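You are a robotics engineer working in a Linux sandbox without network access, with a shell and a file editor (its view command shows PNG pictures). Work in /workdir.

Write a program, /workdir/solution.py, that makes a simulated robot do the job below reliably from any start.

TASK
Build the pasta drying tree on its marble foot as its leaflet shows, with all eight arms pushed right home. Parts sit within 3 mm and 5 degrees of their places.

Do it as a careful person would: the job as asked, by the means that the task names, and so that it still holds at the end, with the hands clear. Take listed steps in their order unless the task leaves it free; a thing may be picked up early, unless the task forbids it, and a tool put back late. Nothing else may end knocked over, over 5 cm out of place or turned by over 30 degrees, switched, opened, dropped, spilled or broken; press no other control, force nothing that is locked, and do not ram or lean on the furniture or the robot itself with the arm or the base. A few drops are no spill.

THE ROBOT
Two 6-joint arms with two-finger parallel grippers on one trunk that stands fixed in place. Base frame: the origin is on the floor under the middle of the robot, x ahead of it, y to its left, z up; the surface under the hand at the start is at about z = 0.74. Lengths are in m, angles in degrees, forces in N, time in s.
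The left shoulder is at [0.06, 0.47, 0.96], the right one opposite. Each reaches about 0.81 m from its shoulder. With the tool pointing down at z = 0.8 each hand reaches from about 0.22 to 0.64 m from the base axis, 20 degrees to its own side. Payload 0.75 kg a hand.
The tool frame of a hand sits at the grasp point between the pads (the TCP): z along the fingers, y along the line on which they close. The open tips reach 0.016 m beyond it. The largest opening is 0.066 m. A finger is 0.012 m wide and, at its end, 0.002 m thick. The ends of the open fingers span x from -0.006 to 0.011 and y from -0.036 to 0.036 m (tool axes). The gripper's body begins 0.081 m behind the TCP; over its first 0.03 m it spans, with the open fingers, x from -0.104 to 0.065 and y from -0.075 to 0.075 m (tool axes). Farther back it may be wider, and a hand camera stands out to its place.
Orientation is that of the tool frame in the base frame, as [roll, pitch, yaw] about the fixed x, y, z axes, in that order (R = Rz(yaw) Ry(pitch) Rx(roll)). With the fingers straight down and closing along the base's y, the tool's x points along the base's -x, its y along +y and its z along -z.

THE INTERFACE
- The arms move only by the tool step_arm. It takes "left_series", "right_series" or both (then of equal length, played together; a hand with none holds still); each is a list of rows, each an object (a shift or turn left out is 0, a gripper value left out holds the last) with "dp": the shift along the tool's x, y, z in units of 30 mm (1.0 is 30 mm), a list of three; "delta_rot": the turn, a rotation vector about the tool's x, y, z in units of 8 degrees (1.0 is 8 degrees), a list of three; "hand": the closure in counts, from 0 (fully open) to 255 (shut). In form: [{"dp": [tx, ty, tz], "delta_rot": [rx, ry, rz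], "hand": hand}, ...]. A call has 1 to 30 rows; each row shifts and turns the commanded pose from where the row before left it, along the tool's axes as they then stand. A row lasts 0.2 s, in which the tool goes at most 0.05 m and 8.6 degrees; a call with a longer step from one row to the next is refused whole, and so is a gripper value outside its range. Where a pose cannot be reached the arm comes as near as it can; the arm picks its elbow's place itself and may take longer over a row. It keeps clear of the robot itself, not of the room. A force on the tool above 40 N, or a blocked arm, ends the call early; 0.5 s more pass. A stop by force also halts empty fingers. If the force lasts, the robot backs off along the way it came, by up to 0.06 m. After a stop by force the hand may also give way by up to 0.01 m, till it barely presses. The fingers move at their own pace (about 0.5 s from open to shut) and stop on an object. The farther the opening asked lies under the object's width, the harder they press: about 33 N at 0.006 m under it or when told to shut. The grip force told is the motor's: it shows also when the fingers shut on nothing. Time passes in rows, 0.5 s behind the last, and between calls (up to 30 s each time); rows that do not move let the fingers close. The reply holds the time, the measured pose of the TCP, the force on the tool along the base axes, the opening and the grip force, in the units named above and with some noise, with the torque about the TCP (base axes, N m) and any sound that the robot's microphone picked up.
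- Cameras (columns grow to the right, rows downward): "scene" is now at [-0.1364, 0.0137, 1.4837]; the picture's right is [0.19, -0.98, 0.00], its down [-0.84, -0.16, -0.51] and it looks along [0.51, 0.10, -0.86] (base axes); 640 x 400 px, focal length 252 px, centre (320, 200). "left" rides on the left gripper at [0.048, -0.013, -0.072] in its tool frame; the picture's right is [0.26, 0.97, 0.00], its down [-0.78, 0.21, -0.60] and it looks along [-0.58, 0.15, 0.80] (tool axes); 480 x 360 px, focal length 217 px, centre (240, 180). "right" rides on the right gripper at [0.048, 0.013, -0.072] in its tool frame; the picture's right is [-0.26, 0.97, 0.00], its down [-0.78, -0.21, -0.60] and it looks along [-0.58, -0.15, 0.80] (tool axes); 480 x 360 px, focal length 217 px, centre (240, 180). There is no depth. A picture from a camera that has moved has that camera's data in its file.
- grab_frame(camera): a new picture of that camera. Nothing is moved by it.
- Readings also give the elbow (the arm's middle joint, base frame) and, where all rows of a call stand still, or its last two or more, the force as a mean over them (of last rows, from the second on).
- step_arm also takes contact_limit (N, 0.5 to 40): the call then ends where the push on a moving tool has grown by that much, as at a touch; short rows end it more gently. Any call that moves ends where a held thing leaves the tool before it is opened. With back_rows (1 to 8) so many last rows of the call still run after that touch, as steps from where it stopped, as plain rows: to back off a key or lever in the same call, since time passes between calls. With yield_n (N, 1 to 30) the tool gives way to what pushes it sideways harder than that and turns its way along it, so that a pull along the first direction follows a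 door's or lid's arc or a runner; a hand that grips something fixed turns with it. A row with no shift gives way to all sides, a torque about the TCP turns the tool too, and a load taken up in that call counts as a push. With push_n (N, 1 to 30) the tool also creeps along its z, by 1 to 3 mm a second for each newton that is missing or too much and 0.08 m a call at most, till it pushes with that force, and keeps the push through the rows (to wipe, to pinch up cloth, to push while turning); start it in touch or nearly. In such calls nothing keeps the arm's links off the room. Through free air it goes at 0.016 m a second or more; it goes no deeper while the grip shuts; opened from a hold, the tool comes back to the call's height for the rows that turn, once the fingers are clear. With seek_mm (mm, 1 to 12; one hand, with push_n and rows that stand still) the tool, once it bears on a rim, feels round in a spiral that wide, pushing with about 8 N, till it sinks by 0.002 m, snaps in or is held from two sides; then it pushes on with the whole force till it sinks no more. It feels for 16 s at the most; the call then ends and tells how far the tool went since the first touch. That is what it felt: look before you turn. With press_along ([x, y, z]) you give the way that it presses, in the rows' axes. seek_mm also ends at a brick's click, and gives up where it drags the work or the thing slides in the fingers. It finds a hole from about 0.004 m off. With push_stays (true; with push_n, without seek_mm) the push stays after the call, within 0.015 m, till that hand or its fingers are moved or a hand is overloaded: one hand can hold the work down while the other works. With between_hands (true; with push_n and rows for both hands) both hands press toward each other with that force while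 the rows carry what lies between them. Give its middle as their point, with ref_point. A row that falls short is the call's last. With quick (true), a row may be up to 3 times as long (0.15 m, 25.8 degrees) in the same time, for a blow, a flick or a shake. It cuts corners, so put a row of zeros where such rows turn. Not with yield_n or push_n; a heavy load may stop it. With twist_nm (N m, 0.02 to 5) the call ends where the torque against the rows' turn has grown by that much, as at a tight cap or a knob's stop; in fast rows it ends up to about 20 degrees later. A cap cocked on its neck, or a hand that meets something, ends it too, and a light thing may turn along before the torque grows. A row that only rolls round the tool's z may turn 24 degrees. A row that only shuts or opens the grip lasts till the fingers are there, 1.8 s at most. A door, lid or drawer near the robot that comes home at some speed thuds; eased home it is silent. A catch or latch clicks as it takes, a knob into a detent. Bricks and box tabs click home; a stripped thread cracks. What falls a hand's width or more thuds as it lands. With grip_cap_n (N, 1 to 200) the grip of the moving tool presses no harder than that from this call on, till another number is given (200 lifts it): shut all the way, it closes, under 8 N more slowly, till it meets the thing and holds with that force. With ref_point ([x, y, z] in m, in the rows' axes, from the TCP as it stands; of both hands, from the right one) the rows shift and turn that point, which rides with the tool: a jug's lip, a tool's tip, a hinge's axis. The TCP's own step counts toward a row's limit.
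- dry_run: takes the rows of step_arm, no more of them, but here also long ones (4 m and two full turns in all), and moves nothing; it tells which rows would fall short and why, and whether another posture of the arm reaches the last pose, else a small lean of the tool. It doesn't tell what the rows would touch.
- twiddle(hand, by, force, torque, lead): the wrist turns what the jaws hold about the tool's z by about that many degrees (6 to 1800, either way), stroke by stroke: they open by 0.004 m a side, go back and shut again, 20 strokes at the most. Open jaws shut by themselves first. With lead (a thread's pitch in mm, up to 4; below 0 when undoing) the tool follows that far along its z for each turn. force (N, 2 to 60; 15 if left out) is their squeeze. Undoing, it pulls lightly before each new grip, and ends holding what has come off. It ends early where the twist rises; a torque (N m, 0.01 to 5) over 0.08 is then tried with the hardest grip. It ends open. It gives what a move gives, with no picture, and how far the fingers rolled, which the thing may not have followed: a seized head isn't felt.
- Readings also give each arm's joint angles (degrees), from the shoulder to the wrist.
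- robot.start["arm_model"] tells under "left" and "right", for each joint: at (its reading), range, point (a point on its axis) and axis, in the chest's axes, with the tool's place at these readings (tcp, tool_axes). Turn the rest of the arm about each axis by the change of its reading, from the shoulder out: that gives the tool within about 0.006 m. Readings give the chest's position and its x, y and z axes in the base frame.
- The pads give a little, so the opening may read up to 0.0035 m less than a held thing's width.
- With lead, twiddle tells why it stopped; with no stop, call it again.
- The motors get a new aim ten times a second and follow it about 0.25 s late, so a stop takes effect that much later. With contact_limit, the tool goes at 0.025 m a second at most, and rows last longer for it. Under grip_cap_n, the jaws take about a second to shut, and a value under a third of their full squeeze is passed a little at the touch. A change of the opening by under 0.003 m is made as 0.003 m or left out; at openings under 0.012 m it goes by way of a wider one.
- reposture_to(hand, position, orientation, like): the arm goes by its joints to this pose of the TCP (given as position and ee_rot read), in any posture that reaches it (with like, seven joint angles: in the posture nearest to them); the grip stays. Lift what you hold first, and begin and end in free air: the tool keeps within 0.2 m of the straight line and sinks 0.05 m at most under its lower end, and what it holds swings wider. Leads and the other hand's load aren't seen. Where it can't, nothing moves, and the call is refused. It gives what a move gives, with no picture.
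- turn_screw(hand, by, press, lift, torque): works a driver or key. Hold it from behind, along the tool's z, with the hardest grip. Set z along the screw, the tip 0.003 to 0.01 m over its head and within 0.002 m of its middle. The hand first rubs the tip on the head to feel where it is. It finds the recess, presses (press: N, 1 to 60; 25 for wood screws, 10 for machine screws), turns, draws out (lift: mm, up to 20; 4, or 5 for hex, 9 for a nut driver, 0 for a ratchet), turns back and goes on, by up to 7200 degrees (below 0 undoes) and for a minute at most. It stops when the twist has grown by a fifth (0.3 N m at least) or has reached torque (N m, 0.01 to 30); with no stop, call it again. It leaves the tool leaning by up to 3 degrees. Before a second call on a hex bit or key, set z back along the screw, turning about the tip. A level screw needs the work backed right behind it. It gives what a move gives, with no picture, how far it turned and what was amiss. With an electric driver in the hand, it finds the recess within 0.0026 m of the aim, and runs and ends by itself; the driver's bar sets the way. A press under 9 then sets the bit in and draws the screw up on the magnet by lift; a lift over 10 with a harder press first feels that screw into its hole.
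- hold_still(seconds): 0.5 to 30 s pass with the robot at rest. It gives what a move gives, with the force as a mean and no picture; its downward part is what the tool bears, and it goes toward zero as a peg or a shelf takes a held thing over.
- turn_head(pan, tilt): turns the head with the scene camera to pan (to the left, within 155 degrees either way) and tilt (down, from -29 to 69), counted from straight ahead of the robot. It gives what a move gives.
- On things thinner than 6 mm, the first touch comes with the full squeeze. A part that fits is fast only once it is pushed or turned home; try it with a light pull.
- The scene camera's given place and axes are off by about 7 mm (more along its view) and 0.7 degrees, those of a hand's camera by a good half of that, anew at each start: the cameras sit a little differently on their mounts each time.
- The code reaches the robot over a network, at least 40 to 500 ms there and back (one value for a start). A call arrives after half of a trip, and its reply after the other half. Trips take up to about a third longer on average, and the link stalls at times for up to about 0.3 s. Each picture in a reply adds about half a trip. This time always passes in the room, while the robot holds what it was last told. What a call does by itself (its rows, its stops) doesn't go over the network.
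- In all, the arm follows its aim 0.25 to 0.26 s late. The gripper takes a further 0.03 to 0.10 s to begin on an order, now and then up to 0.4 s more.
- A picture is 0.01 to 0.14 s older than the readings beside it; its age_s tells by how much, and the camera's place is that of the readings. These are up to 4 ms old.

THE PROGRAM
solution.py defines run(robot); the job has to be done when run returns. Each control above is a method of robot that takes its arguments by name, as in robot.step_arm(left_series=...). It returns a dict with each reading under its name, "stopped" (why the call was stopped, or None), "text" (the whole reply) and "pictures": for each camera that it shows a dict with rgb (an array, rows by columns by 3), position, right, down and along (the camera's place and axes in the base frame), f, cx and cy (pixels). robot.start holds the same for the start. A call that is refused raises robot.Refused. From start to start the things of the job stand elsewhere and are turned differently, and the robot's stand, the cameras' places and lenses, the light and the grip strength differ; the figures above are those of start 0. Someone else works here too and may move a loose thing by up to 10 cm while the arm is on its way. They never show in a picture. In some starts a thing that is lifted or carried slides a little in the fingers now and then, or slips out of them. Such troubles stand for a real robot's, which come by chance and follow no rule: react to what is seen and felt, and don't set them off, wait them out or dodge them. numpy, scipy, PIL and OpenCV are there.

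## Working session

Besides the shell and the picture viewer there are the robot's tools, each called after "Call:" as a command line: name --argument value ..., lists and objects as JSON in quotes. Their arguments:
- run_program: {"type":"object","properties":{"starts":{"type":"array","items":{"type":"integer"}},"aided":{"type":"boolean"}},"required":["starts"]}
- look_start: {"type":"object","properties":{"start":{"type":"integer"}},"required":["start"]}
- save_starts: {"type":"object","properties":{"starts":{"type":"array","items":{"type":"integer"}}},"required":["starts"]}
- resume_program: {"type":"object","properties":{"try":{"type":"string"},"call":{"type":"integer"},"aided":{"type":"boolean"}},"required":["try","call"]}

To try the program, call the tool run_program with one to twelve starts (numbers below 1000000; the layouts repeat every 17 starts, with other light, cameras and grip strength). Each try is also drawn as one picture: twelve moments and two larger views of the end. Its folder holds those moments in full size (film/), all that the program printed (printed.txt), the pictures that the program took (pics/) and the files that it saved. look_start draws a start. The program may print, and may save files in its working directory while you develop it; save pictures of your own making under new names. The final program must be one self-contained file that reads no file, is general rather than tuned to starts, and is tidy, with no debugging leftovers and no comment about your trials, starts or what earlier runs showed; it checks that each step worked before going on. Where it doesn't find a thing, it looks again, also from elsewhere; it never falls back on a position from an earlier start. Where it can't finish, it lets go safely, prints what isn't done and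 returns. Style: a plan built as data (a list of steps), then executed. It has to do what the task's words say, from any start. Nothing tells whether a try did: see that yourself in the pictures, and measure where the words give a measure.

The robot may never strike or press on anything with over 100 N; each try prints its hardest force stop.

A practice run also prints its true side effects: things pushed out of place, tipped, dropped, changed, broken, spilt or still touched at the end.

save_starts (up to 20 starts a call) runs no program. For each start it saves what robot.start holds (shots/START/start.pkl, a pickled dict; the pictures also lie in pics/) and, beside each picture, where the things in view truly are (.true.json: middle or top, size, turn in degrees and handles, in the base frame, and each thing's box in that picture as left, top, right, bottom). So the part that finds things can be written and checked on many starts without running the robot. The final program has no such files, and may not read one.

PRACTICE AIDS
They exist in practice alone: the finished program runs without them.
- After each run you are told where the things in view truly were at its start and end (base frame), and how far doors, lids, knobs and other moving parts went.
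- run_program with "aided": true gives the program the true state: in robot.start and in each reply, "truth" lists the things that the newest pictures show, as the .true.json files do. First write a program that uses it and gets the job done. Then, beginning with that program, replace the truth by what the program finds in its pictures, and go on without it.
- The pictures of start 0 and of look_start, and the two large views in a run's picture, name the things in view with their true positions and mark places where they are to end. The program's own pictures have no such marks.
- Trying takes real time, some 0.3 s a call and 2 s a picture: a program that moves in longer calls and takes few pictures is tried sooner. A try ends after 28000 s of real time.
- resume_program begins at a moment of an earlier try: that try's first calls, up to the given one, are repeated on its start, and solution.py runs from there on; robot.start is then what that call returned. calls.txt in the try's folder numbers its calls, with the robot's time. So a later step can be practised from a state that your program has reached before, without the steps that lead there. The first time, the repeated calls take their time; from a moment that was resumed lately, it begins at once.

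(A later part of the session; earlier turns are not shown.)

```bash
cd /workdir && cat src/75_build.py; cat tools/exp.sh; cat dev/load.py; ls dev tools
```

```text
# ---------------------------------------------------------------- building

SPAN = 0.16  # the radius that the fitted arms sweep


class Builder(Handler):
    """The steps of the job. The left hand stacks, turns and holds the tree; the right one fits the arms."""

    def __init__(self, robot):
        super().__init__(robot)
        self.workplace = None

    def survey(self):
        """Calibrates the cameras, finds the table and all parts, and chooses where to build."""
        for arm in self.arms if self.table is None else ():
            for y in (0.3, 0.2, 0.38):
                arm.reset(pointing([0.3, y * arm.sign, 1.06], 0, 0))
                arm.grip(0.066)
                if self.calibrate(arm):
                    break
            arm.reset(arm.parked)
        view = self.overview()
        self.table = self.table or Table(view)
        for part in self.parts.values():
            while part.parent is None:
                self.seek(part, view)
        if self.track(view, self.foot):
            self.table = Table(view)
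        arms = [part.world() for part in self.parts.values() if part.is_arm]
        axis = np.linalg.svd([T[:3, 2] for T in arms])[2][0]
        self.table.rack = frame(about_z(heading(axis)), [*np.mean(arms, axis=0)[:2, 3], TABLE])
        self.workplace = self.best_workplace()

    def small_parts(self):
        return [part for part in self.loose() if part is not self.foot and not part.is_arm]

    def best_workplace(self):
        """Where both hands reach the tree well and its arms can swing round; the foot's own place if that will do."""
        spots = np.vstack([self.foot.at, self.table.spots(0.01, 0.09)])
        rack = from_segment(spots, *carry(self.table.rack, [[0, -0.125, 0], [0, 0.125, 0]]))
        faults = np.array([self.left.distance(spots) - 0.6, self.right.distance(spots) - 0.71, 0.21 - rack,
                           spots[:, 0] + SPAN + 0.02 - min(self.table.backs), 0.085 - self.table.inset(spots)])
        drag = np.linalg.norm(spots - self.foot.at, axis=1)
        crowd = sum(ramp(np.linalg.norm(spots - part.at, axis=1), 0.2, 0.12) for part in self.small_parts())
        return spots[(20 * faults.clip(0).sum(0) + drag + 0.1 * (drag > 0) + 0.08 * crowd).argmin()]

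    def canopy(self):
        """Points all over the room that the tree and its lower arms will take."""
        rings = [(0.03, z) for z in np.arange(0, 0.3, 0.02)] + [(r, 0.18) for r in np.arange(SPAN, 0.03, -0.02)]
        return np.array([self.workplace + level(a) * r + UP * z for r, z in rings for a in range(0, 360, 8)])

    def in_the_way(self):
        """The small parts that the foot would run into, or that could not be taken from under the arms."""
        for part in self.small_parts():
            lane = from_segment(part.at, self.foot.at, self.workplace)
            if lane < min(0.095 + part.shape.radius, np.linalg.norm(part.at - self.foot.at) - 2 * MM):
                yield part
            elif part.name not in ("column", "dark hub") and np.linalg.norm(part.at - self.workplace) < 0.26:
                choice = self.choose(self.left, part, [part.world()], [self.canopy()])
                if choice is None or choice.cost > 5:
                    yield part

    def berths(self, part):
        """Free spots on the table, away from the tree, the best first."""
        spots = self.table.spots(0.02, 0.09 if part.is_arm else 0.05)
        arm = self.right if part.is_arm else self.left
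        others = np.vstack([carry(other.world(), other.skin[::3]) for other in self.known([part])])
        room = np.linalg.norm(spots[:, None, :2] - others[:, :2], axis=2).min(1) - HALF_ARM * part.is_arm
        room = np.minimum(room, from_segment(spots, self.foot.at, self.workplace) - 0.075)
        faults = np.array([0.08 - room, 0.23 - np.linalg.norm(spots - self.workplace, axis=1),
                           abs(arm.distance(spots) - 0.42) - 0.12, spots[:, 0] + 0.12 - min(self.table.backs)])
        cost = 10 * faults.clip(0).sum(0) + 0.3 * np.linalg.norm(spots - part.at, axis=1)
        chosen = []
        for k in np.argsort(cost):
            if room[k] > 0.045 and len(chosen) < 3 and all(np.linalg.norm(spots[k] - spot) > 0.05 for spot in chosen):
                chosen.append(spots[k])
        return chosen

    def resting_poses(self, part):
        """Lists of poses to put a part down in: standing, else lying across the left hand's way."""
        spots = self.berths(part)
        if not part.is_arm:
            for spot in spots:
                yield [frame(about_z(yaw), spot) for yaw in range(0, 360, 30)]
        for spot in spots:
            turns = range(0, 180, 30) if part.is_arm else (-90, 90)
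            yield [frame(about_z(self.left.bearing(spot) + turn) @ about_y(90) @ about_z(face),
                         spot + UP * max(part.width / 2, 11 * MM))
                   for turn in turns for face in ((0,) if part.is_arm else range(0, 360, 90))]

    def move_aside(self, part):
        """Moves a loose part to a free spot, with whichever hand can."""
        for destinations in self.resting_poses(part):
            choices = [(self.choose(arm, part, destinations), arm) for arm in self.arms]
            choices = [(choice, arm) for choice, arm in choices if choice]
            if choices:
                choice, arm = min(choices, key=lambda entry: entry[0].cost + 5 * (entry[1].load is not None))
                self.empty(arm)
                self.pick(arm, part, choice)
                self.set_down(arm, choice.destination)
                return True
        return False

    def empty(self, arm, but=None):
        """Frees a hand: of the tree where it is, of a loose part at a free spot."""
        part = arm.load
        if part is None or part is but:
            return
        if part.host or part is self.foot:
            return self.let_go(arm)
        space = Space(self, arm, part.opening)
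        places = [*self.resting_poses(part), [part.origin]]
        if part.is_arm:
            places.insert(0, [part.origin @ shift(0, 0, slide * MM) for slide in (0, -10, 10, -20, 20)])
        for destinations in places:
            cost, T = self.easiest(arm, space, destinations)
            if cost < np.inf:
                return self.set_down(arm, T)
        raise Trouble(f"there is no place to put the {part.name} down")

    def easiest(self, arm, space, destinations):
        """The cost of the best of these poses for the held part, and that pose."""
        tools = [T @ inverse(arm.load.T) for T in destinations]
        costs = [arm.strain(T) + self.squeeze(space, T) for T in tools]
        return min(costs), destinations[int(np.argmin(costs))]

    def fetch(self, arm, part, destinations):
        """Picks up a loose part so that it can be brought to one of the destinations."""
        choice = self.choose(arm, part, destinations)
        if choice is None:
            self.confirm(arm, part, self.peer(arm, part.at, height=0.12))
            choice = self.choose(arm, part, destinations)
        if choice:
            return self.pick(arm, part, choice)
        near = sorted((other for other in self.loose() if other is not self.foot and (other is part or not other.is_arm)),
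                      key=lambda other: np.linalg.norm(other.at - part.at))
        if not any(self.move_aside(other) for other in near if np.linalg.norm(other.at - part.at) < 0.2):
            self.mislay(part)
        raise Trouble(f"the {part.name} could not be taken as it lay")

    def make_room(self):
        for part in self.parts.values():
            if part.parent is None and not part.is_arm:
                self.seek(part)
        for arm in self.arms:
            self.empty(arm, self.foot)
        for part in list(self.in_the_way()):
            if not self.move_aside(part):
                self.workplace = self.best_workplace()

    def bring_foot(self):
        """Slides the foot, which is too heavy to lift, to the workplace by its tenon."""
        foot = self.foot
        for arm in self.arms:
            self.empty(arm)
        if foot.parent is None:
            self.seek(foot)
        if np.linalg.norm(foot.at - self.workplace) > 0.012:
            self.workplace = self.best_workplace()
            self.make_room()
        if np.linalg.norm(foot.at - self.workplace) > 0.012:
            ends = [frame(about_z(turn) @ foot.world()[:3, :3], self.workplace) for turn in (0, -20, 20)]
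            choices = [(self.choose(arm, foot, ends), arm) for arm in self.arms]
            choice, arm = min(choices, key=lambda entry: entry[0].cost if entry[0] else np.inf)
            if choice is None:
                raise Trouble("neither hand can slide the foot")
            self.grasp(arm, foot, choice.grasp)
            for _ in range(3):
                if np.linalg.norm(foot.at - self.workplace) > 0.007:
                    lead = unit(self.workplace - foot.at) * 5 * MM
                    arm.glide(shift(lead) @ choice.destination, 0.006, foot.T)
            self.let_go(arm)
            self.park(self.right)
        for side in (20, -20):
            self.park(self.right)
            self.confirm(self.left, foot, self.peer(self.left, foot.at + UP * 0.03, side, 0.06))

    def fit(self, arm, part, host, seats):
        """Fits a part at one of these seats of host, lets go, and sees that it is home."""
        self.empty(arm, part)
        if part.host is None:
            if part.misses >= MISSES:
                self.empty(arm)
                part.misses = 0
            if part.parent is None:
                self.seek(part)
            destinations = [host.world() @ seat for seat in seats]
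            if arm.load is None:
                self.fetch(arm, part, destinations)
            cost, T = self.easiest(arm, Space(self, arm, part.opening), destinations)
            if cost == np.inf:
                self.empty(arm)
                raise Trouble(f"the {part.name} lay awkwardly in the hand")
            self.enter(arm, host, next(seat for seat, there in zip(seats, destinations) if there is T))
        else:
            if arm.load is None:
                choice = self.choose(arm, part, [part.world()])
                if choice is None:
                    raise Trouble(f"the {part.name} is out of the hand's reach")
                self.grasp(arm, part, choice.grasp)
            self.press(arm)
        self.let_go(arm)
        if self.proud(arm, part) > (2.2 + 1.5 * part.presses) * MM:
            part.presses += 1
            raise Trouble(f"the {part.name} is not quite home")
        part.home = True

    def stack(self, name, host_name):
        part, host = self.parts[name], self.parts[host_name]
        self.empty(self.right)
        self.park(self.right)
        self.fit(self.left, part, host, host.top_seats())

    def turn(self, hub, degrees):
        """Turns the whole tree by the held hub, upright over its foot; slowly, since rattling works the arms loose."""
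        foot, below = self.foot, hub.below()
        drift = (self.workplace - foot.at).clip(-4 * MM, 4 * MM) * (abs(degrees) > 30)
        at = foot.at + drift + UP * (sum(part.shape.height for part in below) - 1.5 * MM)
        try:
            self.left.glide(frame(about_z(heading(hub.world()[:3, 0]) + degrees), at), 0.004, hub.T)
        finally:
            if hub.parent is self.left.tool and abs(degrees) > 6:
                hub.blur(hub.axial(0, 4))
                for part in below[1:]:
                    part.reseat()
                foot.T = foot.T @ frame(about_z(heading(hub.offset()[:3, 0])))
                foot.blur(spread([4, 4, 0], [0, 0, 5]))
                hub.rejoin()

    def stroke(self, hub, degrees):
        """Takes the hub anew by two flats without holes, and turns it clockwise by this much into the holding pose."""
        side = self.left.bearing(self.foot.at) - 45 + degrees - heading(hub.world()[:3, 0])

        def grasp(tilt):
            return pointing(UP * 0.028, side, tilt) @ inverse(PAD)

        tilt = min((30, 35, 40, 45), key=lambda tilt: abs(tilt - 40) / 10 + sum(
            self.left.strain(hub.world() @ frame(about_z(turn)) @ grasp(tilt)) for turn in (0, -degrees)))
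        self.grasp(self.left, hub, grasp(tilt), looks=(0.055,))
        if abs(degrees) > 6:
            self.turn(hub, -degrees - 2 * PLAY)
            self.turn(hub, PLAY)
        self.check_load(self.left, self.picture(self.left))

    def fitted_arms(self, hub):
        return [part for part in self.parts.values() if part.is_arm and part.host is hub]

    def to_turn(self, hub, seat):
        """How far the tree must turn clockwise for this hole to face the right hand."""
        return wrap(heading((hub.world() @ seat)[:3, 2]) - self.left.bearing(self.foot.at) + 90 - 160) + 160

    def present(self, hub):
        """Turns and holds the tree with a hole that wants an arm toward the right hand; gives its seat and its arm."""
        for _ in range(5):
            holes = [(seat, next((part for part in self.fitted_arms(hub) if np.allclose(part.seat, seat)), None))
                     for seat in hub.hole_seats()]
            seat, part = min((hole for hole in holes if not (hole[1] and hole[1].home)),
                             key=lambda hole: self.to_turn(hub, hole[0]))
            if self.left.load is hub and self.to_turn(hub, seat) < 18:
                return seat, part
            if self.right.load and self.right.load.host:
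                self.let_go(self.right)
            self.empty(self.left)
            degrees = self.to_turn(hub, seat)
            self.stroke(hub, degrees if degrees < 112 else (degrees - 22) % 90 + 22)
        raise Trouble(f"no hole of the {hub.name} comes round")

    def fit_arm(self, hub_name, _):
        hub = self.parts[hub_name]
        seat, part = self.present(hub)
        part = part or self.right.load
        if part is None:
            spare = [part for part in self.parts.values() if part.is_arm and part.host is None]
            if not any(part.parent for part in spare):
                self.seek(spare[0])
            part = min((part for part in spare if part.parent), key=lambda part: self.right.distance(part.at))
        self.fit(self.right, part, hub, [seat])

    def square_up(self, hub_name):
        """Turning leaves every tenon at one end of its play; turning back and forth shares that out."""
        hub = self.parts[hub_name]
        self.park(self.right)
        if self.left.load is not hub:
            self.stroke(hub, wrap(self.to_turn(hub, hub.hole_seats()[0]) - 25, 90) + 25)
        joints = len(hub.below())
        self.turn(hub, PLAY * (2 * joints - 3))
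        self.turn(hub, -PLAY * (joints - 2))
        self.let_go(self.left)
        self.confirm(self.left, hub)

    def withdraw(self):
        """Frees both hands and takes them clear, as far as that can be done."""
        for arm in self.arms:
            for action in (self.empty, self.park):
                try:
                    action(arm)
                except Trouble as trouble:
                    print(trouble)
#!/bin/bash
# builds solution.py from the core, the development hooks and optional lines
cd /workdir; cat src/*.py dev/dbg.py > solution.py; for l in "$@"; do echo "$l" >> solution.py; done; python -c "import solution"
import sys,glob,pickle,types,json
exec(''.join(open(f).read() for f in sorted(glob.glob('/workdir/src/*.py'))))
np.set_printoptions(precision=1,suppress=True,linewidth=200)
_m=sys.modules['sol']=types.ModuleType('sol')
for _n,_c in list(globals().items()):
    if isinstance(_c,type) and _c.__module__ not in('builtins','collections','itertools','scipy.spatial._qhull'): setattr(_m,_n,_c)
def mmdeg(x): return np.r_[x[:3]/MM,x[3:]/DEG]
def pic(f):
    d=json.load(open(f[:-4]+'.json')); d['rgb']=cv2.imread(f)[:,:,::-1].copy(); return d
import gzip
def load(f,robot=None):
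    class U(pickle.Unpickler):
        def persistent_load(s,i): return robot if i=='robot' else KINDS[i[5:]] if i[0]=='k' else KINDS[i[6:]].shape
    return U(gzip.open(f)).load()
def view_of(run,n):
    b,rgb,f,c,free,cam=load(glob.glob(f'/workdir/runs/{run:03d}_*' if isinstance(run,int) else f'/workdir/runs/{run}')[0]+f'/pic{n:03d}.pkl')
    v=View(dict(rgb=rgb,f=f,cx=c[0]+.5,cy=c[1]+.5),cam); v.free=free
    return b,v
dev:
__pycache__
bench_load.py
common.py
data.py
dbg.py
dims.py
drops.py
drv.py
e1.py
e10.py
e2.py
e3.py
e4.py
e5.py
e6.py
e7.py
e8.py
e9.py
fake.py
kin.py
load.py
models.py
src_024
vis.py

tools:
before.sh
crop.py
ed.py
exp.sh
ins.py
lg.sh
mont.py
```

```bash
cd /workdir && cat dev/dbg.py dev/drops.py dev/fake.py dev/data.py; cat tools/ed.py tools/crop.py tools/ins.py tools/lg.sh
```

```text
# development hooks, appended to the program for experiments
import json, pickle, os, sys, time, traceback
np.set_printoptions(precision=1, suppress=True, linewidth=200)
NAMES={'marble foot':'foot','tall column':'column','dark hub':'dark hub','short spacer':'spacer','teal hub':'teal hub','ball finial':'finial'}
def mmdeg(x): return np.r_[x[:3]/MM,x[3:]/DEG]
class D:
    calls=0; t=0; n=0; reply={}; truth=[]; view=None; cell=None; out=None; resume=None; stop_after=None; fits=[]
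def log(*a):
    if D.out is None: D.out=open('log.txt','w')
    _print('[%d %.0fs]'%(D.calls,D.t),*a,file=D.out,flush=True)
_print=print
def print(*a):
    log('##',*a)
    if not str(a[0]).startswith('done'): _print('[%d]'%D.calls,*a)
class Proxy:
    def __init__(s,r): s.r=r; s.start=r.start; s.Refused=r.Refused
    def __getattr__(s,name):
        f=getattr(s.r,name)
        def call(**k):
            try: r=f(**k)
            except s.Refused as e: D.calls+=1; log('REFUSED',name,e); raise
            D.calls+=1; D.t=r.get('t',D.t); D.reply=r
            if name=='grab_frame' and 'truth' in r: D.truth=r['truth']; json.dump(D.truth,open('truth%03d.json'%(D.n+1),'w'))
            x=[l[:200] for l in r['text'].split('\n') if not l.startswith(('left_','right_','left joints','right joints','chest','head','t:','truth')) and 'stops so far' not in l]
            if x and name!='grab_frame': log('   TEXT',name,x)
            return r
        return call
def wrap_method(cls,name,after=None,before=None):
    f=getattr(cls,name)
    def g(s,*a,**k):
        m=before(s,*a,**k) if before else None
        r=f(s,*a,**k)
        if after: after(s,r,m,*a,**k)
        return r
    setattr(cls,name,g)
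def flush_view():
    v=D.view
    if v is None: return
    im=cv2.resize(v.rgb[:,:,::-1],None,fx=2,fy=2,interpolation=cv2.INTER_CUBIC)
    for px,col in v.marks:
        for p in px: cv2.circle(im,tuple(int(x) for x in np.round((p+0.5)*2-0.5)),1,col,-1)
    cv2.imwrite('fit%03d.jpg'%v.n,im if v.camera is D.cell.head else im[::-1,::-1]); D.view=None
def new_view(s,v,m,*a):
    flush_view(); D.n+=1; v.n=D.n; v.marks=[]; D.view=v; dump((s,v.rgb,v.f,v.centre,v.free,v.camera),'pic%03d.pkl'%D.n); log(' pic',v.n,a[0].side if a else 'scene')
wrap_method(Cell,'picture',new_view); wrap_method(Cell,'overview',new_view)
wrap_method(Sight,'best_fit',lambda s,r,m,*a,**k:D.fits.append(r))
def pre_track(s,view,part,*a): D.fits=[]; return s.belief.relative(part,view.camera)[0] if part.parent else None
def post_track(s,r,m,view,part,*a):
    a=a and a[0] is not None and np.shape(a[0])==(4,4)
    if not D.fits or D.fits[0].count<5 and not r: return
    if a and not r and D.fits[0].share<0.6: return
    T=s.belief.relative(part,view.camera)[0] if part.parent else D.fits[-1].T
    if not r and a: T=D.fits[-1].T
    view.marks.append((view.edges(part.shape,T,s.blockers(view,part))[1],(0,0,255) if r else (255,0,255)))
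    R=view.camera.world()[:3,:3]
    log('    ','ident' if a else 'track',part.name,'OK' if r else 'NO',' '.join('%.2f/%d'%(f.share,f.count) for f in D.fits),mmdeg(np.kron(np.eye(2),R)@gap(T,m)) if m is not None and r else carry(view.camera.world(),T[:3,3])/MM)
wrap_method(Sight,'track',post_track,pre_track); wrap_method(Sight,'identify',post_track,pre_track)
wrap_method(Sight,'reconsider',lambda s,r,m,v,p:log('     reconsider',p.name,mmdeg(gap(inverse(m)@p.T,np.eye(4)))) if not np.allclose(m,p.T) else None,lambda s,v,p:p.T)
wrap_method(Cell,'calibrate',lambda s,r,m,a:log('  calibrate',a.side,r,a.camera.T[:3,3]/MM))
def F(arm): return np.array(D.reply.get(arm.side+'_ft_force',[0,0,0]))
wrap_method(Arm,'settle',lambda s,r,m,T,tip=np.eye(4),within=0:log('   settle',s.side,D.calls-m,mmdeg(gap(s.pose@tip,T))),lambda s,*a,**k:D.calls)
def post_push(s,r,m,poses,tip):
    q=s.joints_for(poses[-1]@inverse(tip)); p=s.load
    log('   push' if len(poses)<3 else '   rock',s.side,mmdeg(gap(s.pose@tip,poses[-1])),'F',F(s),'other',(s.cell.other(s).pose[:3,3]-m)/MM,'dq10',np.round(10*(s.linkage.read-q)).astype(int),s.way.astype(int),'off',p.offset()[:3,3]/MM if p.host else '')
wrap_method(Arm,'push',post_push,lambda s,*a:s.cell.other(s).pose[:3,3])
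wrap_method(Handler,'grasp',lambda s,r,m,arm,part,g,**k:log('  GRASPED',arm.side,part.name,'w %.1f'%(arm.width/MM),'tilt %.0f'%(180-slope_of(arm.pose)),mmdeg(gap(part.T,inverse(g))),'q',arm.linkage.read.round(0)))
wrap_method(Handler,'press',lambda s,r,m,arm,*a:log('  PRESSED',arm.load.name,mmdeg(gap(arm.load.offset(),np.eye(4)))))
def truths():
    T={NAMES.get(t['name'],t['name']):t for t in D.truth}; out=[]
    for n in NAMES.values():
        if n in T and (n=='foot' or T[n]['centre'][2]>0.82): out.append('%s %s y%.0f t%.0f'%(n,[round(x*1000) for x in T[n]['centre']],T[n]['yaw'],T[n]['tilt']))
    for t in D.truth:
        if t['name']=='drying arm' and t['centre'][2]>0.88:
            h=T.get('dark hub' if t['centre'][2]<0.96 else 'teal hub')
            if h: out.append('d%.0f'%(103-1000*np.hypot(*(np.array(h['centre'])-t['centre'])[:2])))
    return ' | '.join(out)
wrap_method(Handler,'proud',lambda s,r,m,arm,part:log('  PROUD',part.name,'%.1f'%(r/MM),mmdeg(gap(part.offset(),np.eye(4))),truths()))
wrap_method(Builder,'turn',lambda s,r,m,hub,d:log('  TURNED %.0f'%d,'%.1f'%wrap(heading(hub.world()[:3,0])-m),'F',F(s.left),s.foot.at/MM),lambda s,hub,d:heading(hub.world()[:3,0]))
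wrap_method(Cell,'confirm',lambda s,r,m,arm,part,*a:log('     truth',truths()) if part.host and D.truth else None)
wrap_method(Builder,'best_workplace',lambda s,r,m:log('  workplace',r/MM,'foot',s.foot.at/MM,'table',np.array([s.table.front,*s.table.backs])/MM))
wrap_method(Handler,'set_down',None,lambda s,arm,T:log('  SET DOWN',arm.load.name,T[:3,3]/MM))
D.drop=0; D.late=10; D.armed=None; D.rng=None; D.dropped=set()
def pre_travel(s,arm,T):
    p=arm.load
    if D.rng is None: D.rng=np.random.default_rng(int(abs(s.robot.start['left_position'][0])*1e6))
    if D.drop and p and not p.host and p is not s.foot and p.name not in D.dropped:
        D.dropped.add(p.name)
        if D.rng.random()<D.drop*(0.4 if p.is_arm else 1): D.armed=arm
wrap_method(Cell,'travel',lambda s,r,m,arm,T:log('   settle travel',arm.side,mmdeg(gap(arm.pose,T))),pre_travel)
_play=Arm.play
def let_fall(s,rows,k):
    rows=[dict(r) for r in rows[:k+3]]; rows[k]['hand']=int(max(0,255*(1-(s.width+0.012)/0.066)))
    s.cell.take(s.robot.step_arm(**{s.side+'_series':rows+[{},{}]})); log('  DROPPED',s.load.name,k,s.load.at/MM); s.reset(s.command(s.linkage.read))
    part=s.load; s.load=None; part.lose(); s.grip(part.opening); raise Trouble(f'the {part.name} was let fall')
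def play(s,rows):
    if D.armed is s and len(rows)>8:
        D.armed=None; let_fall(s,rows,int(D.rng.integers(0,min(len(rows)-3,D.late))))
    _play(s,rows)
Arm.play=play
import types
_m=sys.modules['sol']=types.ModuleType('sol')
for _n,_c in list(globals().items()):
    if isinstance(_c,type) and _c.__module__==__name__: _c.__module__='sol'; setattr(_m,_n,_c)
import gzip
class Pk(pickle.Pickler):
    def persistent_id(s,o):
        if isinstance(o,Proxy): return 'robot'
        for n,k in KINDS.items():
            if o is k: return 'kind:'+n
            if o is k.shape: return 'shape:'+n
def dump(o,f):
    with gzip.open(f,'wb',1) as h: Pk(h).dump(o)
def load(f,robot=None):
    class U(pickle.Unpickler):
        def persistent_load(s,i): return robot if i=='robot' else KINDS[i[5:]] if i[0]=='k' else KINDS[i[6:]].shape
    return U(gzip.open(f) if open(f,'rb').read(2)==b'\x1f\x8b' else open(f,'rb')).load()
def snapshot(b,finished): dump((b,[s.words for s in finished]),'state%04d.pkl'%D.calls)
def run(robot):
    robot=Proxy(robot); t0=time.process_time()
    builder, finished, failures = Builder(robot), set(), Counter()
    if D.resume:
        builder,f=load(D.resume,robot); finished={s for k,s in enumerate(PLAN) if s.words in f or k in f}; builder.robot=robot; D.calls=int(D.resume[-8:-4])
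        for a in builder.arms: a.robot=robot; a.__dict__.setdefault('gripped',a.width)
        for p in builder.parts.values(): p.kind=KINDS['arm' if p.is_arm else p.name]; p.shape=p.kind.shape; p.__dict__.setdefault('misses',0); p.__dict__.setdefault('absences',0); p.__dict__.setdefault('presses',0); p.__dict__.setdefault('origin',None)
    D.cell=builder
    try:
        while True:
            open_steps = [step for step in PLAN if step not in finished or not holds(builder, step)]
            if not open_steps or failures[open_steps[0]] >= TRIES or sum(failures.values())>=MAXFAIL: break
            step = open_steps[0]; snapshot(builder,finished)
            try:
                step.action(builder, *step.arguments); finished.add(step); print("done:", step.words)
                if D.stop_after==PLAN.index(step): break
            except Trouble as trouble:
                failures[step] += 1; print(f"trouble ({step.words}): {trouble}")
        builder.withdraw()
        for step in open_steps[:1]: print("not done:", step.words)
    except Exception: print(traceback.format_exc()[-900:])
    flush_view(); print('calls',D.calls,'pics',D.n,'cpu %.0f'%(time.process_time()-t0))
MAXFAIL=10

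def run(robot):
    robot=Proxy(robot); b=D.cell=Builder(robot); b.survey()
    rng=np.random.default_rng(int(abs(robot.start['left_position'][0])*1e6))
    names=list(rng.permutation(['column','dark hub','spacer','teal hub','finial']))+['arm %d'%k for k in rng.permutation(8)[:4]+1]
    for name in names:
        p=b.parts[name]; arm=b.right if p.is_arm else b.left
        try:
            if p.parent is None: continue
            c=b.choose(arm,p,[p.world()])
            if not c: continue
            b.pick(arm,p,c)
            to=unit((b.workplace-p.at)*[1,1,0])*rng.uniform(0,0.12)+UP*rng.uniform(0.02,0.17)
            T=nudge(arm.pose,np.r_[to,0,0,rng.normal()*0.3])
            path=Space(b,arm).route(T,0.01)
            if not path: continue
            try:
                arm.follow(path)
                w=rng.normal(size=3)*[0.6,0.6,0.2]
                let_fall(arm,[{'dp':(arm.aim[:3,:3].T@w*0.6).tolist()}]*3,0)
            except Trouble: pass
            at=np.r_[p.at[:2],TABLE]; true_name={v:k for k,v in NAMES.items()}.get(name,'drying arm')
            for k,(side,h) in enumerate(((0,0.19),(30,0.13),(-30,0.19))):
                v=b.peer(arm,at,side,h)
                if not v: continue
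                ts=[t for t in D.truth if t['name']==true_name]
                if p.is_arm: ts=[t for t in ts if all(np.linalg.norm(np.array(t['centre'])-o.at)>0.012 for o in b.loose() if o.is_arm)]
                t=min(ts,key=lambda t:np.linalg.norm(np.array(t['centre'])-at),default=None)
                log('CASE',json.dumps([v.n,name,t]))
                if t and t['centre'][2]>0.7: at=np.r_[t['centre'][:2],TABLE]
        except Trouble as t:
            print(name,t)
            if arm.load: arm.load.lose(); arm.load=None; arm.grip(0.066)
    flush_view()
# offline dry run: ideal kinematics, no vision
import sys,time; sys.path.insert(0,'/workdir/dev')
import glob
exec(''.join(open(f).read() for f in sorted(glob.glob('/workdir/src/*.py'))))
from data import layout,pictures
import pickle
np.set_printoptions(precision=1,suppress=True,linewidth=200)
NAMES={'marble foot':'foot','tall column':'column','dark hub':'dark hub','short spacer':'spacer','teal hub':'teal hub','ball finial':'finial'}
class Fake:
    class Refused(Exception): pass
    def __init__(s):
        s.T={'left':pointing([.27,.1,1.06],0,0),'right':pointing([.31,-.16,1.04],0,0)}; s.w={'left':.066,'right':.066}; s.calls=s.rows=s.pics=0; s.start=s.reply(); s.target=None
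    def reply(s):
        r={'stopped':None,'text':''}; s.calls+=1
        for k,T in s.T.items():
            R=T[:3,:3]; r[k+'_position']=T[:3,3]; r[k+'_ee_rot']=[heading([R[2,2],R[2,1]]),-np.arcsin(R[2,0])/DEG,heading(R[:,0])]; r[k+'_grip_width']=s.w[k]; r[k+'_joint angles']=[]
        return r
    def step_arm(s,**kw):
        (k,rows),=kw.items(); k=k.split('_')[0]; s.rows+=len(rows)
        for r in rows:
            if 'dp' in r: s.T[k]=s.T[k]@frame(spin(np.array(r['delta_rot'])*8*DEG),np.array(r['dp'])*.03)
            if 'hand' in r: s.w[k]=s.target.width if r['hand']==255 else .066*(1-r['hand']/255)
        return s.reply()
    def reposture_to(s,hand,position,orientation,like):
        s.T[hand]=frame(about_z(orientation[2])@about_y(orientation[1])@about_x(orientation[0]),position); return s.reply()
Arm.lag=lambda s,q,w: 0*q
class V:
    def against(s,b): return s
def pic(s,arm): s.robot.pics+=1; return V()
Cell.picture=pic; Sight.track=lambda *a:True; Sight.shown=lambda *a:1; Sight.reconsider=lambda s,v,p:0
def press(s,arm,*a): p=arm.load; arm.push([p.world()@p.end,p.host.world()@p.seat@p.end],p.tip)
Handler.press=press; Handler.check_load=lambda *a:True; Sight.vanished=lambda *a:False
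og=Handler.grasp
def grasp(s,arm,part,g,**k):
    s.robot.target=part; T=part.world()@g
    if not part.host: LOG.append('%s:%s t%.0f s%.1f'%(arm.side[0],part.name,180-slope_of(T),arm.strain(T)))
    elif arm.strain(T)>2: LOG.append('hold s%.1f'%arm.strain(T))
    og(s,arm,part,g,**k)
Handler.grasp=grasp
oe=Handler.enter
def enter(s,arm,host,seat):
    oe(s,arm,host,seat); x=arm.strain(arm.pose)
    if x>1: LOG.append('(in s%.1f)'%x)
Handler.enter=enter
FRONT={}
of=Arm.follow
def follow(s,path):
    if s.load and not s.load.host:
        m=min(s.cell.table.inset((Space.forearm(s,q)[2]@s.load.T)[:3,3]) for q in path)
        if m<0.02: LOG.append('OUT %s %.0f'%(s.load.name,m/MM))
    of(s,path)
Arm.follow=follow
def survey(s):
    d=pickle.load(open(f'/workdir/shots/{S}/start.pkl','rb')); p=d['pictures']['scene']
    s.head.place(s.room,frame(spin(spin_of(np.c_[p['right'],p['down'],p['along']])),p['position']),spread(1,1)); s.table=Table(View(p,s.head))
    s.table.backs=[max(s.table.backs)-0.005]*2
    for a in s.arms: a.reset(a.parked)
    L=layout(S); n=0; ds=[t for t in L if t['name']=='drying arm']
    rack=[t for t in L if t['name']=='arm rest']; rack=rack[0] if rack else dict(centre=[.57,-.17,0],yaw=-90)
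    s.table.rack=frame(about_z(rack['yaw']),rack['centre'][:2]+[TABLE])
    for t in L:
        if t['name'] in NAMES: s.parts[NAMES[t['name']]].put(s.room,frame(about_z(t['yaw']),t['centre'][:2]+[TABLE]),spread(1,1),ON_TABLE)
    for k in range(8): s.parts[f'arm {k+1}'].put(s.room,s.table.rack@shift(0,(k-3.5)*.035,.021)@LYING,spread(1,1),TUMBLED)
    s.workplace=s.best_workplace(); LOG.append('foot %s W %s'%(s.foot.at[:2]/MM,s.workplace[:2]/MM))
PLAN[0]=Step('find',survey,())
_print=print
def print(*a):
    if not str(a[0]).startswith('done'): LOG.append('\n   !! '+' '.join(map(str,a))+'\n')
for S in map(int,sys.argv[1:]):
    LOG=[]; t=time.time(); r=Fake(); run(r); _print(S,'%.0fs calls %d rows %d pics %d'%(time.time()-t,r.calls,r.rows,r.pics),' | '.join(l for l in LOG if not (l.startswith('r:arm') and l[-8:-1]=='t35 s0.')))
import pickle,json,glob
def layout(s):
    th={}
    for f in glob.glob(f'/workdir/shots/{s}/pics/*.true.json'):
        for t in json.load(open(f))['things']: th[(t['name'],tuple(t['centre']))]=t
    return list(th.values())
def pictures():
    for s in range(17):
        d=pickle.load(open(f'/workdir/shots/{s}/start.pkl','rb'))
        for c in('scene','left','right'): yield s,c,d['pictures'][c]
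    for f in sorted(glob.glob('/workdir/runs/00[45]*/log.pkl')):
        s=int(f.split('start')[1].split('/')[0])
        for e in pickle.load(open(f,'rb')):
            if 'pic' in e: yield s,e['cam'],e['pic']
def sub(p,a,b,n=1):
    p='/workdir/'+p; s=open(p).read()
    assert s.count(a)>=1,(p,a)
    assert n==0 or s.count(a)==n,(p,a,s.count(a))
    open(p,'w').write(s.replace(a,b))
def between(p,a,b,new):
    p='/workdir/'+p; s=open(p).read()
    assert s.count(a)==1,(p,a,s.count(a)); i=s.index(a); j=s.index(b,i) if b else len(s)
    open(p,'w').write(s[:i]+new+s[j:])
import sys,cv2,numpy as np,glob
# crop.py run x0 y0 w h scale cols n...   (coordinates in the 2x overlay)
r=glob.glob('/workdir/runs/%s*'%sys.argv[1])[0]; x,y,w,h=map(int,sys.argv[2:6]); sc=float(sys.argv[6]); cols=int(sys.argv[7]); ims=[]
for n in sys.argv[8:]:
    im=cv2.resize(cv2.imread(r+'/fit%03d.jpg'%int(n))[y:y+h,x:x+w],None,fx=sc,fy=sc,interpolation=cv2.INTER_CUBIC if sc>1 else cv2.INTER_AREA); cv2.putText(im,n,(4,16),0,0.6,(0,255,255),2); ims.append(im)
while len(ims)%cols: ims.append(ims[0]*0)
cv2.imwrite('/tmp/m.png',np.vstack([np.hstack(ims[i:i+cols]) for i in range(0,len(ims),cols)]))
import sys,re,glob,numpy as np
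np.set_printoptions(precision=1,suppress=True)
def nums(s): return np.array([float(x) for x in re.findall(r'-?\d+\.?\d*',s)])
for d in sorted(glob.glob('/workdir/runs/%s*'%sys.argv[1])):
    L=open(d+'/log.txt').read().split('\n'); out=[]; first=True; tips=[]; cal=[l.split('True')[-1] for l in L if 'calibrate' in l]; seq=''; last=None; cam=None; P=[]
    for l in L:
        if ' pic ' in l: cam=l.split()[-1]
        if cam=='left' and 'track arm' in l: tips.append(re.findall(r'(\d\.\d\d)/',l)[-1][1:] if ' OK ' in l else 'no')
        if ('push right' in l or 'rock right' in l) and l.rstrip()[-1]==']' and 'off' in l:
            o=nums(l.split('off')[-1]); seq+=('r' if 'rock' in l else '')+('%.0f'%o[2] if 'rock' not in l else '')+' '
        if 'PRESSED arm' in l: P.append(nums(l.split('[')[-1])); out.append(seq.replace(' r ','r').strip()); seq=''
        if 'arm' in l and 'does not go' in l: out.append(seq.replace(' r ','r').strip()+' X'); seq=''
    print(d[-11:],cal,'\n   ',' | '.join(out),'\n    tips',' '.join(tips),'pressed',np.mean(P,0) if P else '')
#!/bin/bash
# lg.sh run from to
sed 's/dq10.*off/off/; s/  */ /g' /workdir/runs/$1/log.txt | grep -v "settle" | awk -F'[][ ]' -v a=$2 -v b=$3 '$2>=a && $2<=b' | cut -c1-${4:-150}
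```

```bash
cd /workdir && cat src/*.py > solution.py && python -c "import solution" && ls shots/65 shots/65/pics shots/142/pics; ls runs | tail -30; df -h . | tail -1
```

```text
shots/142/pics:
000_left.json
000_left.png
000_left.true.json
000_right.json
000_right.png
000_right.true.json
000_scene.json
000_scene.png
000_scene.true.json

shots/65:
pics
start.pkl

shots/65/pics:
000_left.json
000_left.png
000_left.true.json
000_right.json
000_right.png
000_right.true.json
000_scene.json
000_scene.png
000_scene.true.json
024_start20
024_start21
024_start22
024_start23
024_start24
024_start25
024_start26
024_start27
024_start30
024_start33
025_start34
025_start35
025_start36
025_start38
025_start40
025_start42
025_start45
025_start48
026_start51
026_start52
026_start53
026_start54
026_start55
026_start56
026_start57
026_start58
026_start59
026_start61
026_start63
026_start65
/dev/vda        252G  9.2G   73G  12% /
```

Call:
run_program --starts '[1000,1001]'

```text
start 1000: the program ran to its end; ended at 1220 s after 657 calls; force stops 0; side effects: none; picture: runs/032_start1000/film.png
truly, at the start (base frame, m): marble foot middle [0.543, 0.048, 0.76], turned -77.0 degrees; tall column middle [0.46, 0.29, 0.812], turned -79.0 degrees; dark hub middle [0.576, 0.351, 0.765], turned 170.0 degrees; short spacer middle [0.594, 0.256, 0.767], turned -32.0 degrees; teal hub middle [0.478, 0.194, 0.765], turned 51.0 degrees; ball finial middle [0.371, 0.295, 0.766], turned 179.0 degrees; drying arm middle [0.392, -0.176, 0.761], turned 0.0 degrees; drying arm middle [0.424, -0.19, 0.761], turned 0.0 degrees; drying arm middle [0.456, -0.204, 0.761], turned 0.0 degrees; drying arm middle [0.488, -0.218, 0.761], turned 0.0 degrees; drying arm middle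 [0.52, -0.232, 0.761], turned 0.0 degrees; drying arm middle [0.552, -0.246, 0.761], turned 0.0 degrees; drying arm middle [0.584, -0.26, 0.761], turned 0.0 degrees; drying arm middle [0.616, -0.274, 0.761], turned 0.0 degrees; arm rest middle [0.504, -0.225, 0.75], turned -114.0 degrees
truly, at the end (base frame, m): marble foot middle [0.502, 0.072, 0.76], turned 56.0 degrees; tall column middle [0.502, 0.072, 0.838], turned 55.0 degrees; dark hub middle [0.502, 0.072, 0.921], turned -33.0 degrees; short spacer middle [0.503, 0.072, 0.959], turned -124.0 degrees; teal hub middle [0.503, 0.072, 0.997], turned -34.0 degrees; ball finial middle [0.503, 0.072, 1.034], turned 146.0 degrees; drying arm middle [0.582, 0.09, 0.919], turned -168.0 degrees; drying arm middle [0.484, 0.151, 0.919], turned -78.0 degrees; drying arm middle [0.423, 0.054, 0.919], turned 12.0 degrees; drying arm middle [0.521, -0.007, 0.919], turned 102.0 degrees; drying arm middle [0.569, 0.025, 0.995], turned 146.0 degrees; drying arm middle [0.55, 0.138, 0.995], turned -124.0 degrees; drying arm middle [0.436, 0.118, 0.995], turned -34.0 degrees; drying arm middle [0.456, 0.005, 0.995], turned 56.0 degrees
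done: find the parts
done: make room for the tree
done: bring the foot within reach
done: put the column on the foot
done: put the dark hub on the column
trouble (push arm 1 of 4 home in the dark hub): the arm 8 does not go into its fit
done: push arm 1 of 4 home in the dark hub
done: push arm 2 of 4 home in the dark hub
done: push arm 3 of 4 home in the dark hub
done: push arm 4 of 4 home in the dark hub
done: square up the tree under the dark hub
done: put the spacer on the dark hub
done: put the teal hub on the spacer
done: push arm 1 of 4 home in the teal hub
done: push arm 2 of 4 home in the teal hub
done: push arm 3 of 4 home in the teal hub
trouble (push arm 4 of 4 home in the teal hub): the arm 2 does not go into its fit
done: push arm 4 of 4 home in the teal hub
done: square up the tree under the teal hub
trouble (put the finial on the teal hub): the finial was not seen where it should be
done: put the finial on the teal hub

start 1001: the program ran to its end; ended at 744 s after 358 calls; force stops 0; side effects: none; picture: runs/032_start1001/film.png
truly, at the start (base frame, m): marble foot middle [0.479, -0.098, 0.76], turned -124.0 degrees; tall column middle [0.558, 0.173, 0.812], turned 100.0 degrees; dark hub middle [0.391, 0.33, 0.765], turned 35.0 degrees; short spacer middle [0.615, 0.067, 0.767], turned 138.0 degrees; teal hub middle [0.535, 0.061, 0.765], turned 120.0 degrees; ball finial middle [0.384, 0.221, 0.766], turned -92.0 degrees; drying arm middle [0.361, -0.363, 0.761], turned 0.0 degrees; drying arm middle [0.395, -0.357, 0.761], turned 0.0 degrees; drying arm middle [0.43, -0.351, 0.761], turned 0.0 degrees; drying arm middle [0.464, -0.344, 0.761], turned 0.0 degrees; drying arm middle [0.498, -0.338, 0.761], turned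 0.0 degrees; drying arm middle [0.533, -0.332, 0.761], turned 0.0 degrees; drying arm middle [0.567, -0.325, 0.761], turned 0.0 degrees; drying arm middle [0.602, -0.319, 0.761], turned 0.0 degrees; arm rest middle [0.481, -0.341, 0.75], turned -79.0 degrees; leaflet middle [0.756, -0.273, 0.873], turned -89.0 degrees
truly, at the end (base frame, m): marble foot middle [0.435, -0.016, 0.76], turned -95.0 degrees; tall column middle [0.435, -0.016, 0.839], turned 85.0 degrees; dark hub middle [0.435, -0.016, 0.921], turned -4.0 degrees; short spacer middle [0.561, -0.01, 0.767], turned 134.0 degrees; teal hub middle [0.538, 0.27, 0.765], turned 29.0 degrees; ball finial middle [0.384, 0.221, 0.766], turned -92.0 degrees; drying arm middle [0.489, -0.078, 0.919], turned 131.0 degrees; drying arm middle [0.495, 0.039, 0.919], turned -138.0 degrees; drying arm middle [0.382, 0.045, 0.919], turned -49.0 degrees; drying arm middle [0.374, -0.069, 0.919], turned 41.0 degrees; drying arm middle [0.498, -0.338, 0.761], turned 153.0 degrees; drying arm middle [0.532, -0.332, 0.761], turned 161.0 degrees; drying arm middle [0.567, -0.325, 0.761], turned 177.0 degrees; drying arm middle [0.601, -0.319, 0.761], turned -157.0 degrees
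done: find the parts
done: make room for the tree
done: bring the foot within reach
done: put the column on the foot
done: put the dark hub on the column
done: push arm 1 of 4 home in the dark hub
done: push arm 2 of 4 home in the dark hub
trouble (push arm 3 of 4 home in the dark hub): the arm 5 does not go into its fit
done: push arm 3 of 4 home in the dark hub
done: push arm 4 of 4 home in the dark hub
done: square up the tree under the dark hub
trouble (put the spacer on the dark hub): the spacer was not seen where it should be
trouble (put the spacer on the dark hub): the spacer could not be taken as it lay
trouble (put the spacer on the dark hub): the spacer could not be taken as it lay
trouble (put the spacer on the dark hub): the spacer could not be taken as it lay
trouble (put the spacer on the dark hub): the spacer could not be taken as it lay
trouble (put the spacer on the dark hub): the spacer could not be taken as it lay
trouble (put the spacer on the dark hub): the spacer could not be taken as it lay
trouble (put the spacer on the dark hub): the spacer could not be taken as it lay
trouble (put the spacer on the dark hub): the spacer could not be taken as it lay
trouble (put the spacer on the dark hub): the spacer could not be taken as it lay
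not done: put the spacer on the dark hub
not done: put the teal hub on the spacer
not done: push arm 1 of 4 home in the teal hub
not done: push arm 2 of 4 home in the teal hub
not done: push arm 3 of 4 home in the teal hub
not done: push arm 4 of 4 home in the teal hub
not done: square up the tree under the teal hub
not done: put the finial on the teal hub
```

View /workdir/runs/032_start1001/film.png

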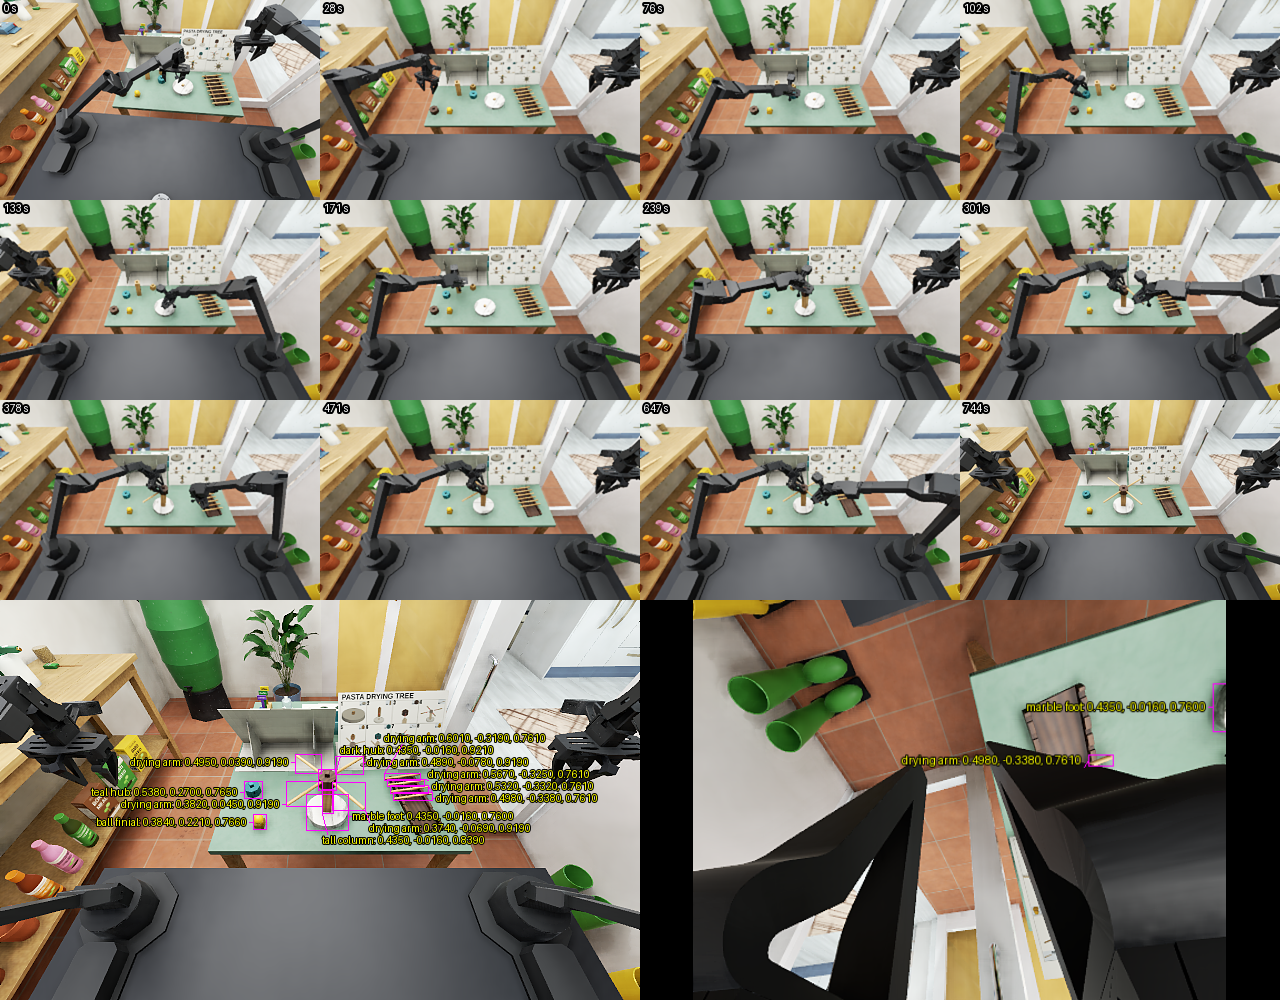

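```bash
cd /workdir && ls runs | cut -c1-3 | uniq -c | tr '\n' ' '; for d in runs/02[0-5]_*; do echo "$d: $(grep -h '## trouble' $d/log.txt | sed 's/.*): //' | grep -v 'does not go' | uniq -c | sed 's/  */ /g' | tr '\n' ';' | cut -c1-260)"; done; ls runs/032_start1001 runs/032_start1001/pics | head -20
```

```text
      1 002       1 003       1 004       4 005       2 006       1 007       1 008       1 009       1 010       1 011       1 012       1 013       2 014       1 015       1 016       1 017       1 018       1 019       4 020       1 021       8 022      12 023      12 024       8 025      12 026       2 032 runs/020_start0:  1 the finial was not seen where it should be;
runs/020_start1:  2 the teal hub was not seen where it should be; 1 the finial is not quite home;
runs/020_start5:  2 the column could not be taken as it lay;
runs/020_start9:  10 the dark hub was not seen where it should be;
runs/021_start1: 
runs/022_start10:  2 the foot slipped from the left hand; 1 the dark hub was not seen where it should be; 2 the finial lay awkwardly in the hand;
runs/022_start2:  10 the column is not to be found;
runs/022_start3: 
runs/022_start4:  1 the spacer slipped from the left hand; 1 the spacer could not be taken as it lay; 1 the spacer was not seen where it should be; 1 the spacer could not be taken as it lay;
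runs/022_start6:  1 the foot was not seen where it should be;
runs/022_start7:  7 the arm 2 is not to be found; 3 the arm 3 is not to be found;
runs/022_start8:  6 there is no place to put the arm 8 down;
runs/022_start9:  1 the left arm can't reach a pose; 1 the foot was not seen where it should be; 1 the dark hub is turned another way; 1 the arm 4 was not seen where it should be;
runs/023_start0: 
runs/023_start10:  1 the foot slipped from the left hand; 1 the foot was not seen where it should be; 1 the foot slipped from the left hand;
runs/023_start11: 
runs/023_start12:  1 the arm 7 was not seen where it should be; 1 the arm 7 is not quite home;
runs/023_start13:  1 the spacer slipped from the left hand; 9 the spacer is not to be found;
runs/023_start14:  1 the spacer was not seen where it should be;
runs/023_start15:  1 the dark hub is turned another way;
runs/023_start16:  1 the dark hub was not seen where it should be; 1 the teal hub slipped from the left hand; 1 the teal hub is turned another way; 10 neither hand can slide the foot;
runs/023_start2:  1 the arm 7 lay awkwardly in the hand; 1 the arm 7 slipped from the right hand; 1 the teal hub slipped from the left hand; 4 the arm 7 could not be taken as it lay; 1 the finial was not seen where it should be; 3 the arm 7 could not be taken as it lay;
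runs/023_start7: 
runs/023_start8: 
runs/023_start9:  1 the foot slipped from the right hand;
runs/024_start18:  1 the teal hub was not seen where it should be;
runs/024_start19:  1 the dark hub is turned another way;
runs/024_start20: 
runs/024_start21:  1 the foot was not seen where it should be;
runs/024_start22:  1 the column could not be taken as it lay; 1 the arm 8 is not quite home;
runs/024_start23: 
runs/024_start24:  1 the teal hub is turned another way;
runs/024_start25:  1 the dark hub is turned another way;
runs/024_start26:  1 the left arm can't reach a pose;
runs/024_start27:  1 the foot slipped in the left hand;
runs/024_start30: 
runs/024_start33: 
runs/025_start34:  1 the foot was not seen where it should be; 1 the column slipped in the left hand; 2 the foot was not seen where it should be; 1 the spacer slipped in the left hand; 9 the spacer could not be taken as it lay;
runs/025_start35:  1 the column slipped in the left hand; 1 the foot was not seen where it should be; 1 the column was not seen where it should be; 1 the foot was not seen where it should be; 1 the column was not seen where it should be; 7 the column is not to be found;
runs/025_start36:  1 the column slipped in the left hand; 1 the spacer is no longer where it was; 1 the dark hub is turned another way; 1 the arm 8 slipped in the right hand; 1 the teal hub was not seen where it should be; 1 the teal hub slipped in the left hand; 7 the teal hub
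runs/025_start38:  1 the teal hub slipped in the left hand; 1 the arm 3 slipped in the right hand; 1 the arm 2 was not seen where it should be;
runs/025_start40:  1 the column slipped in the left hand; 1 the dark hub slipped in the left hand; 8 the dark hub was not seen where it should be; 1 the dark hub could not be taken as it lay;
runs/025_start42:  1 the teal hub slipped in the left hand; 1 the teal hub was not seen where it should be; 1 the foot slipped in the right hand; 1 the column slipped in the left hand; 1 the dark hub is turned another way; 1 the arm 1 slipped in the right hand; 9 the arm 1 coul
runs/025_start45:  1 the teal hub is turned another way; 1 the column slipped in the left hand; 4 the column could not be taken as it lay;
runs/025_start48:  1 the teal hub slipped in the left hand; 9 the teal hub is not to be found;
runs/032_start1001:
calls.txt
film
film.png
pics
printed.txt
solution.py

runs/032_start1001/pics:
000_left.json
000_left.png
000_right.json
000_right.png
000_scene.json
000_scene.png
002_left.json
002_left.png
006_right.json
006_right.png
009_scene.json
```

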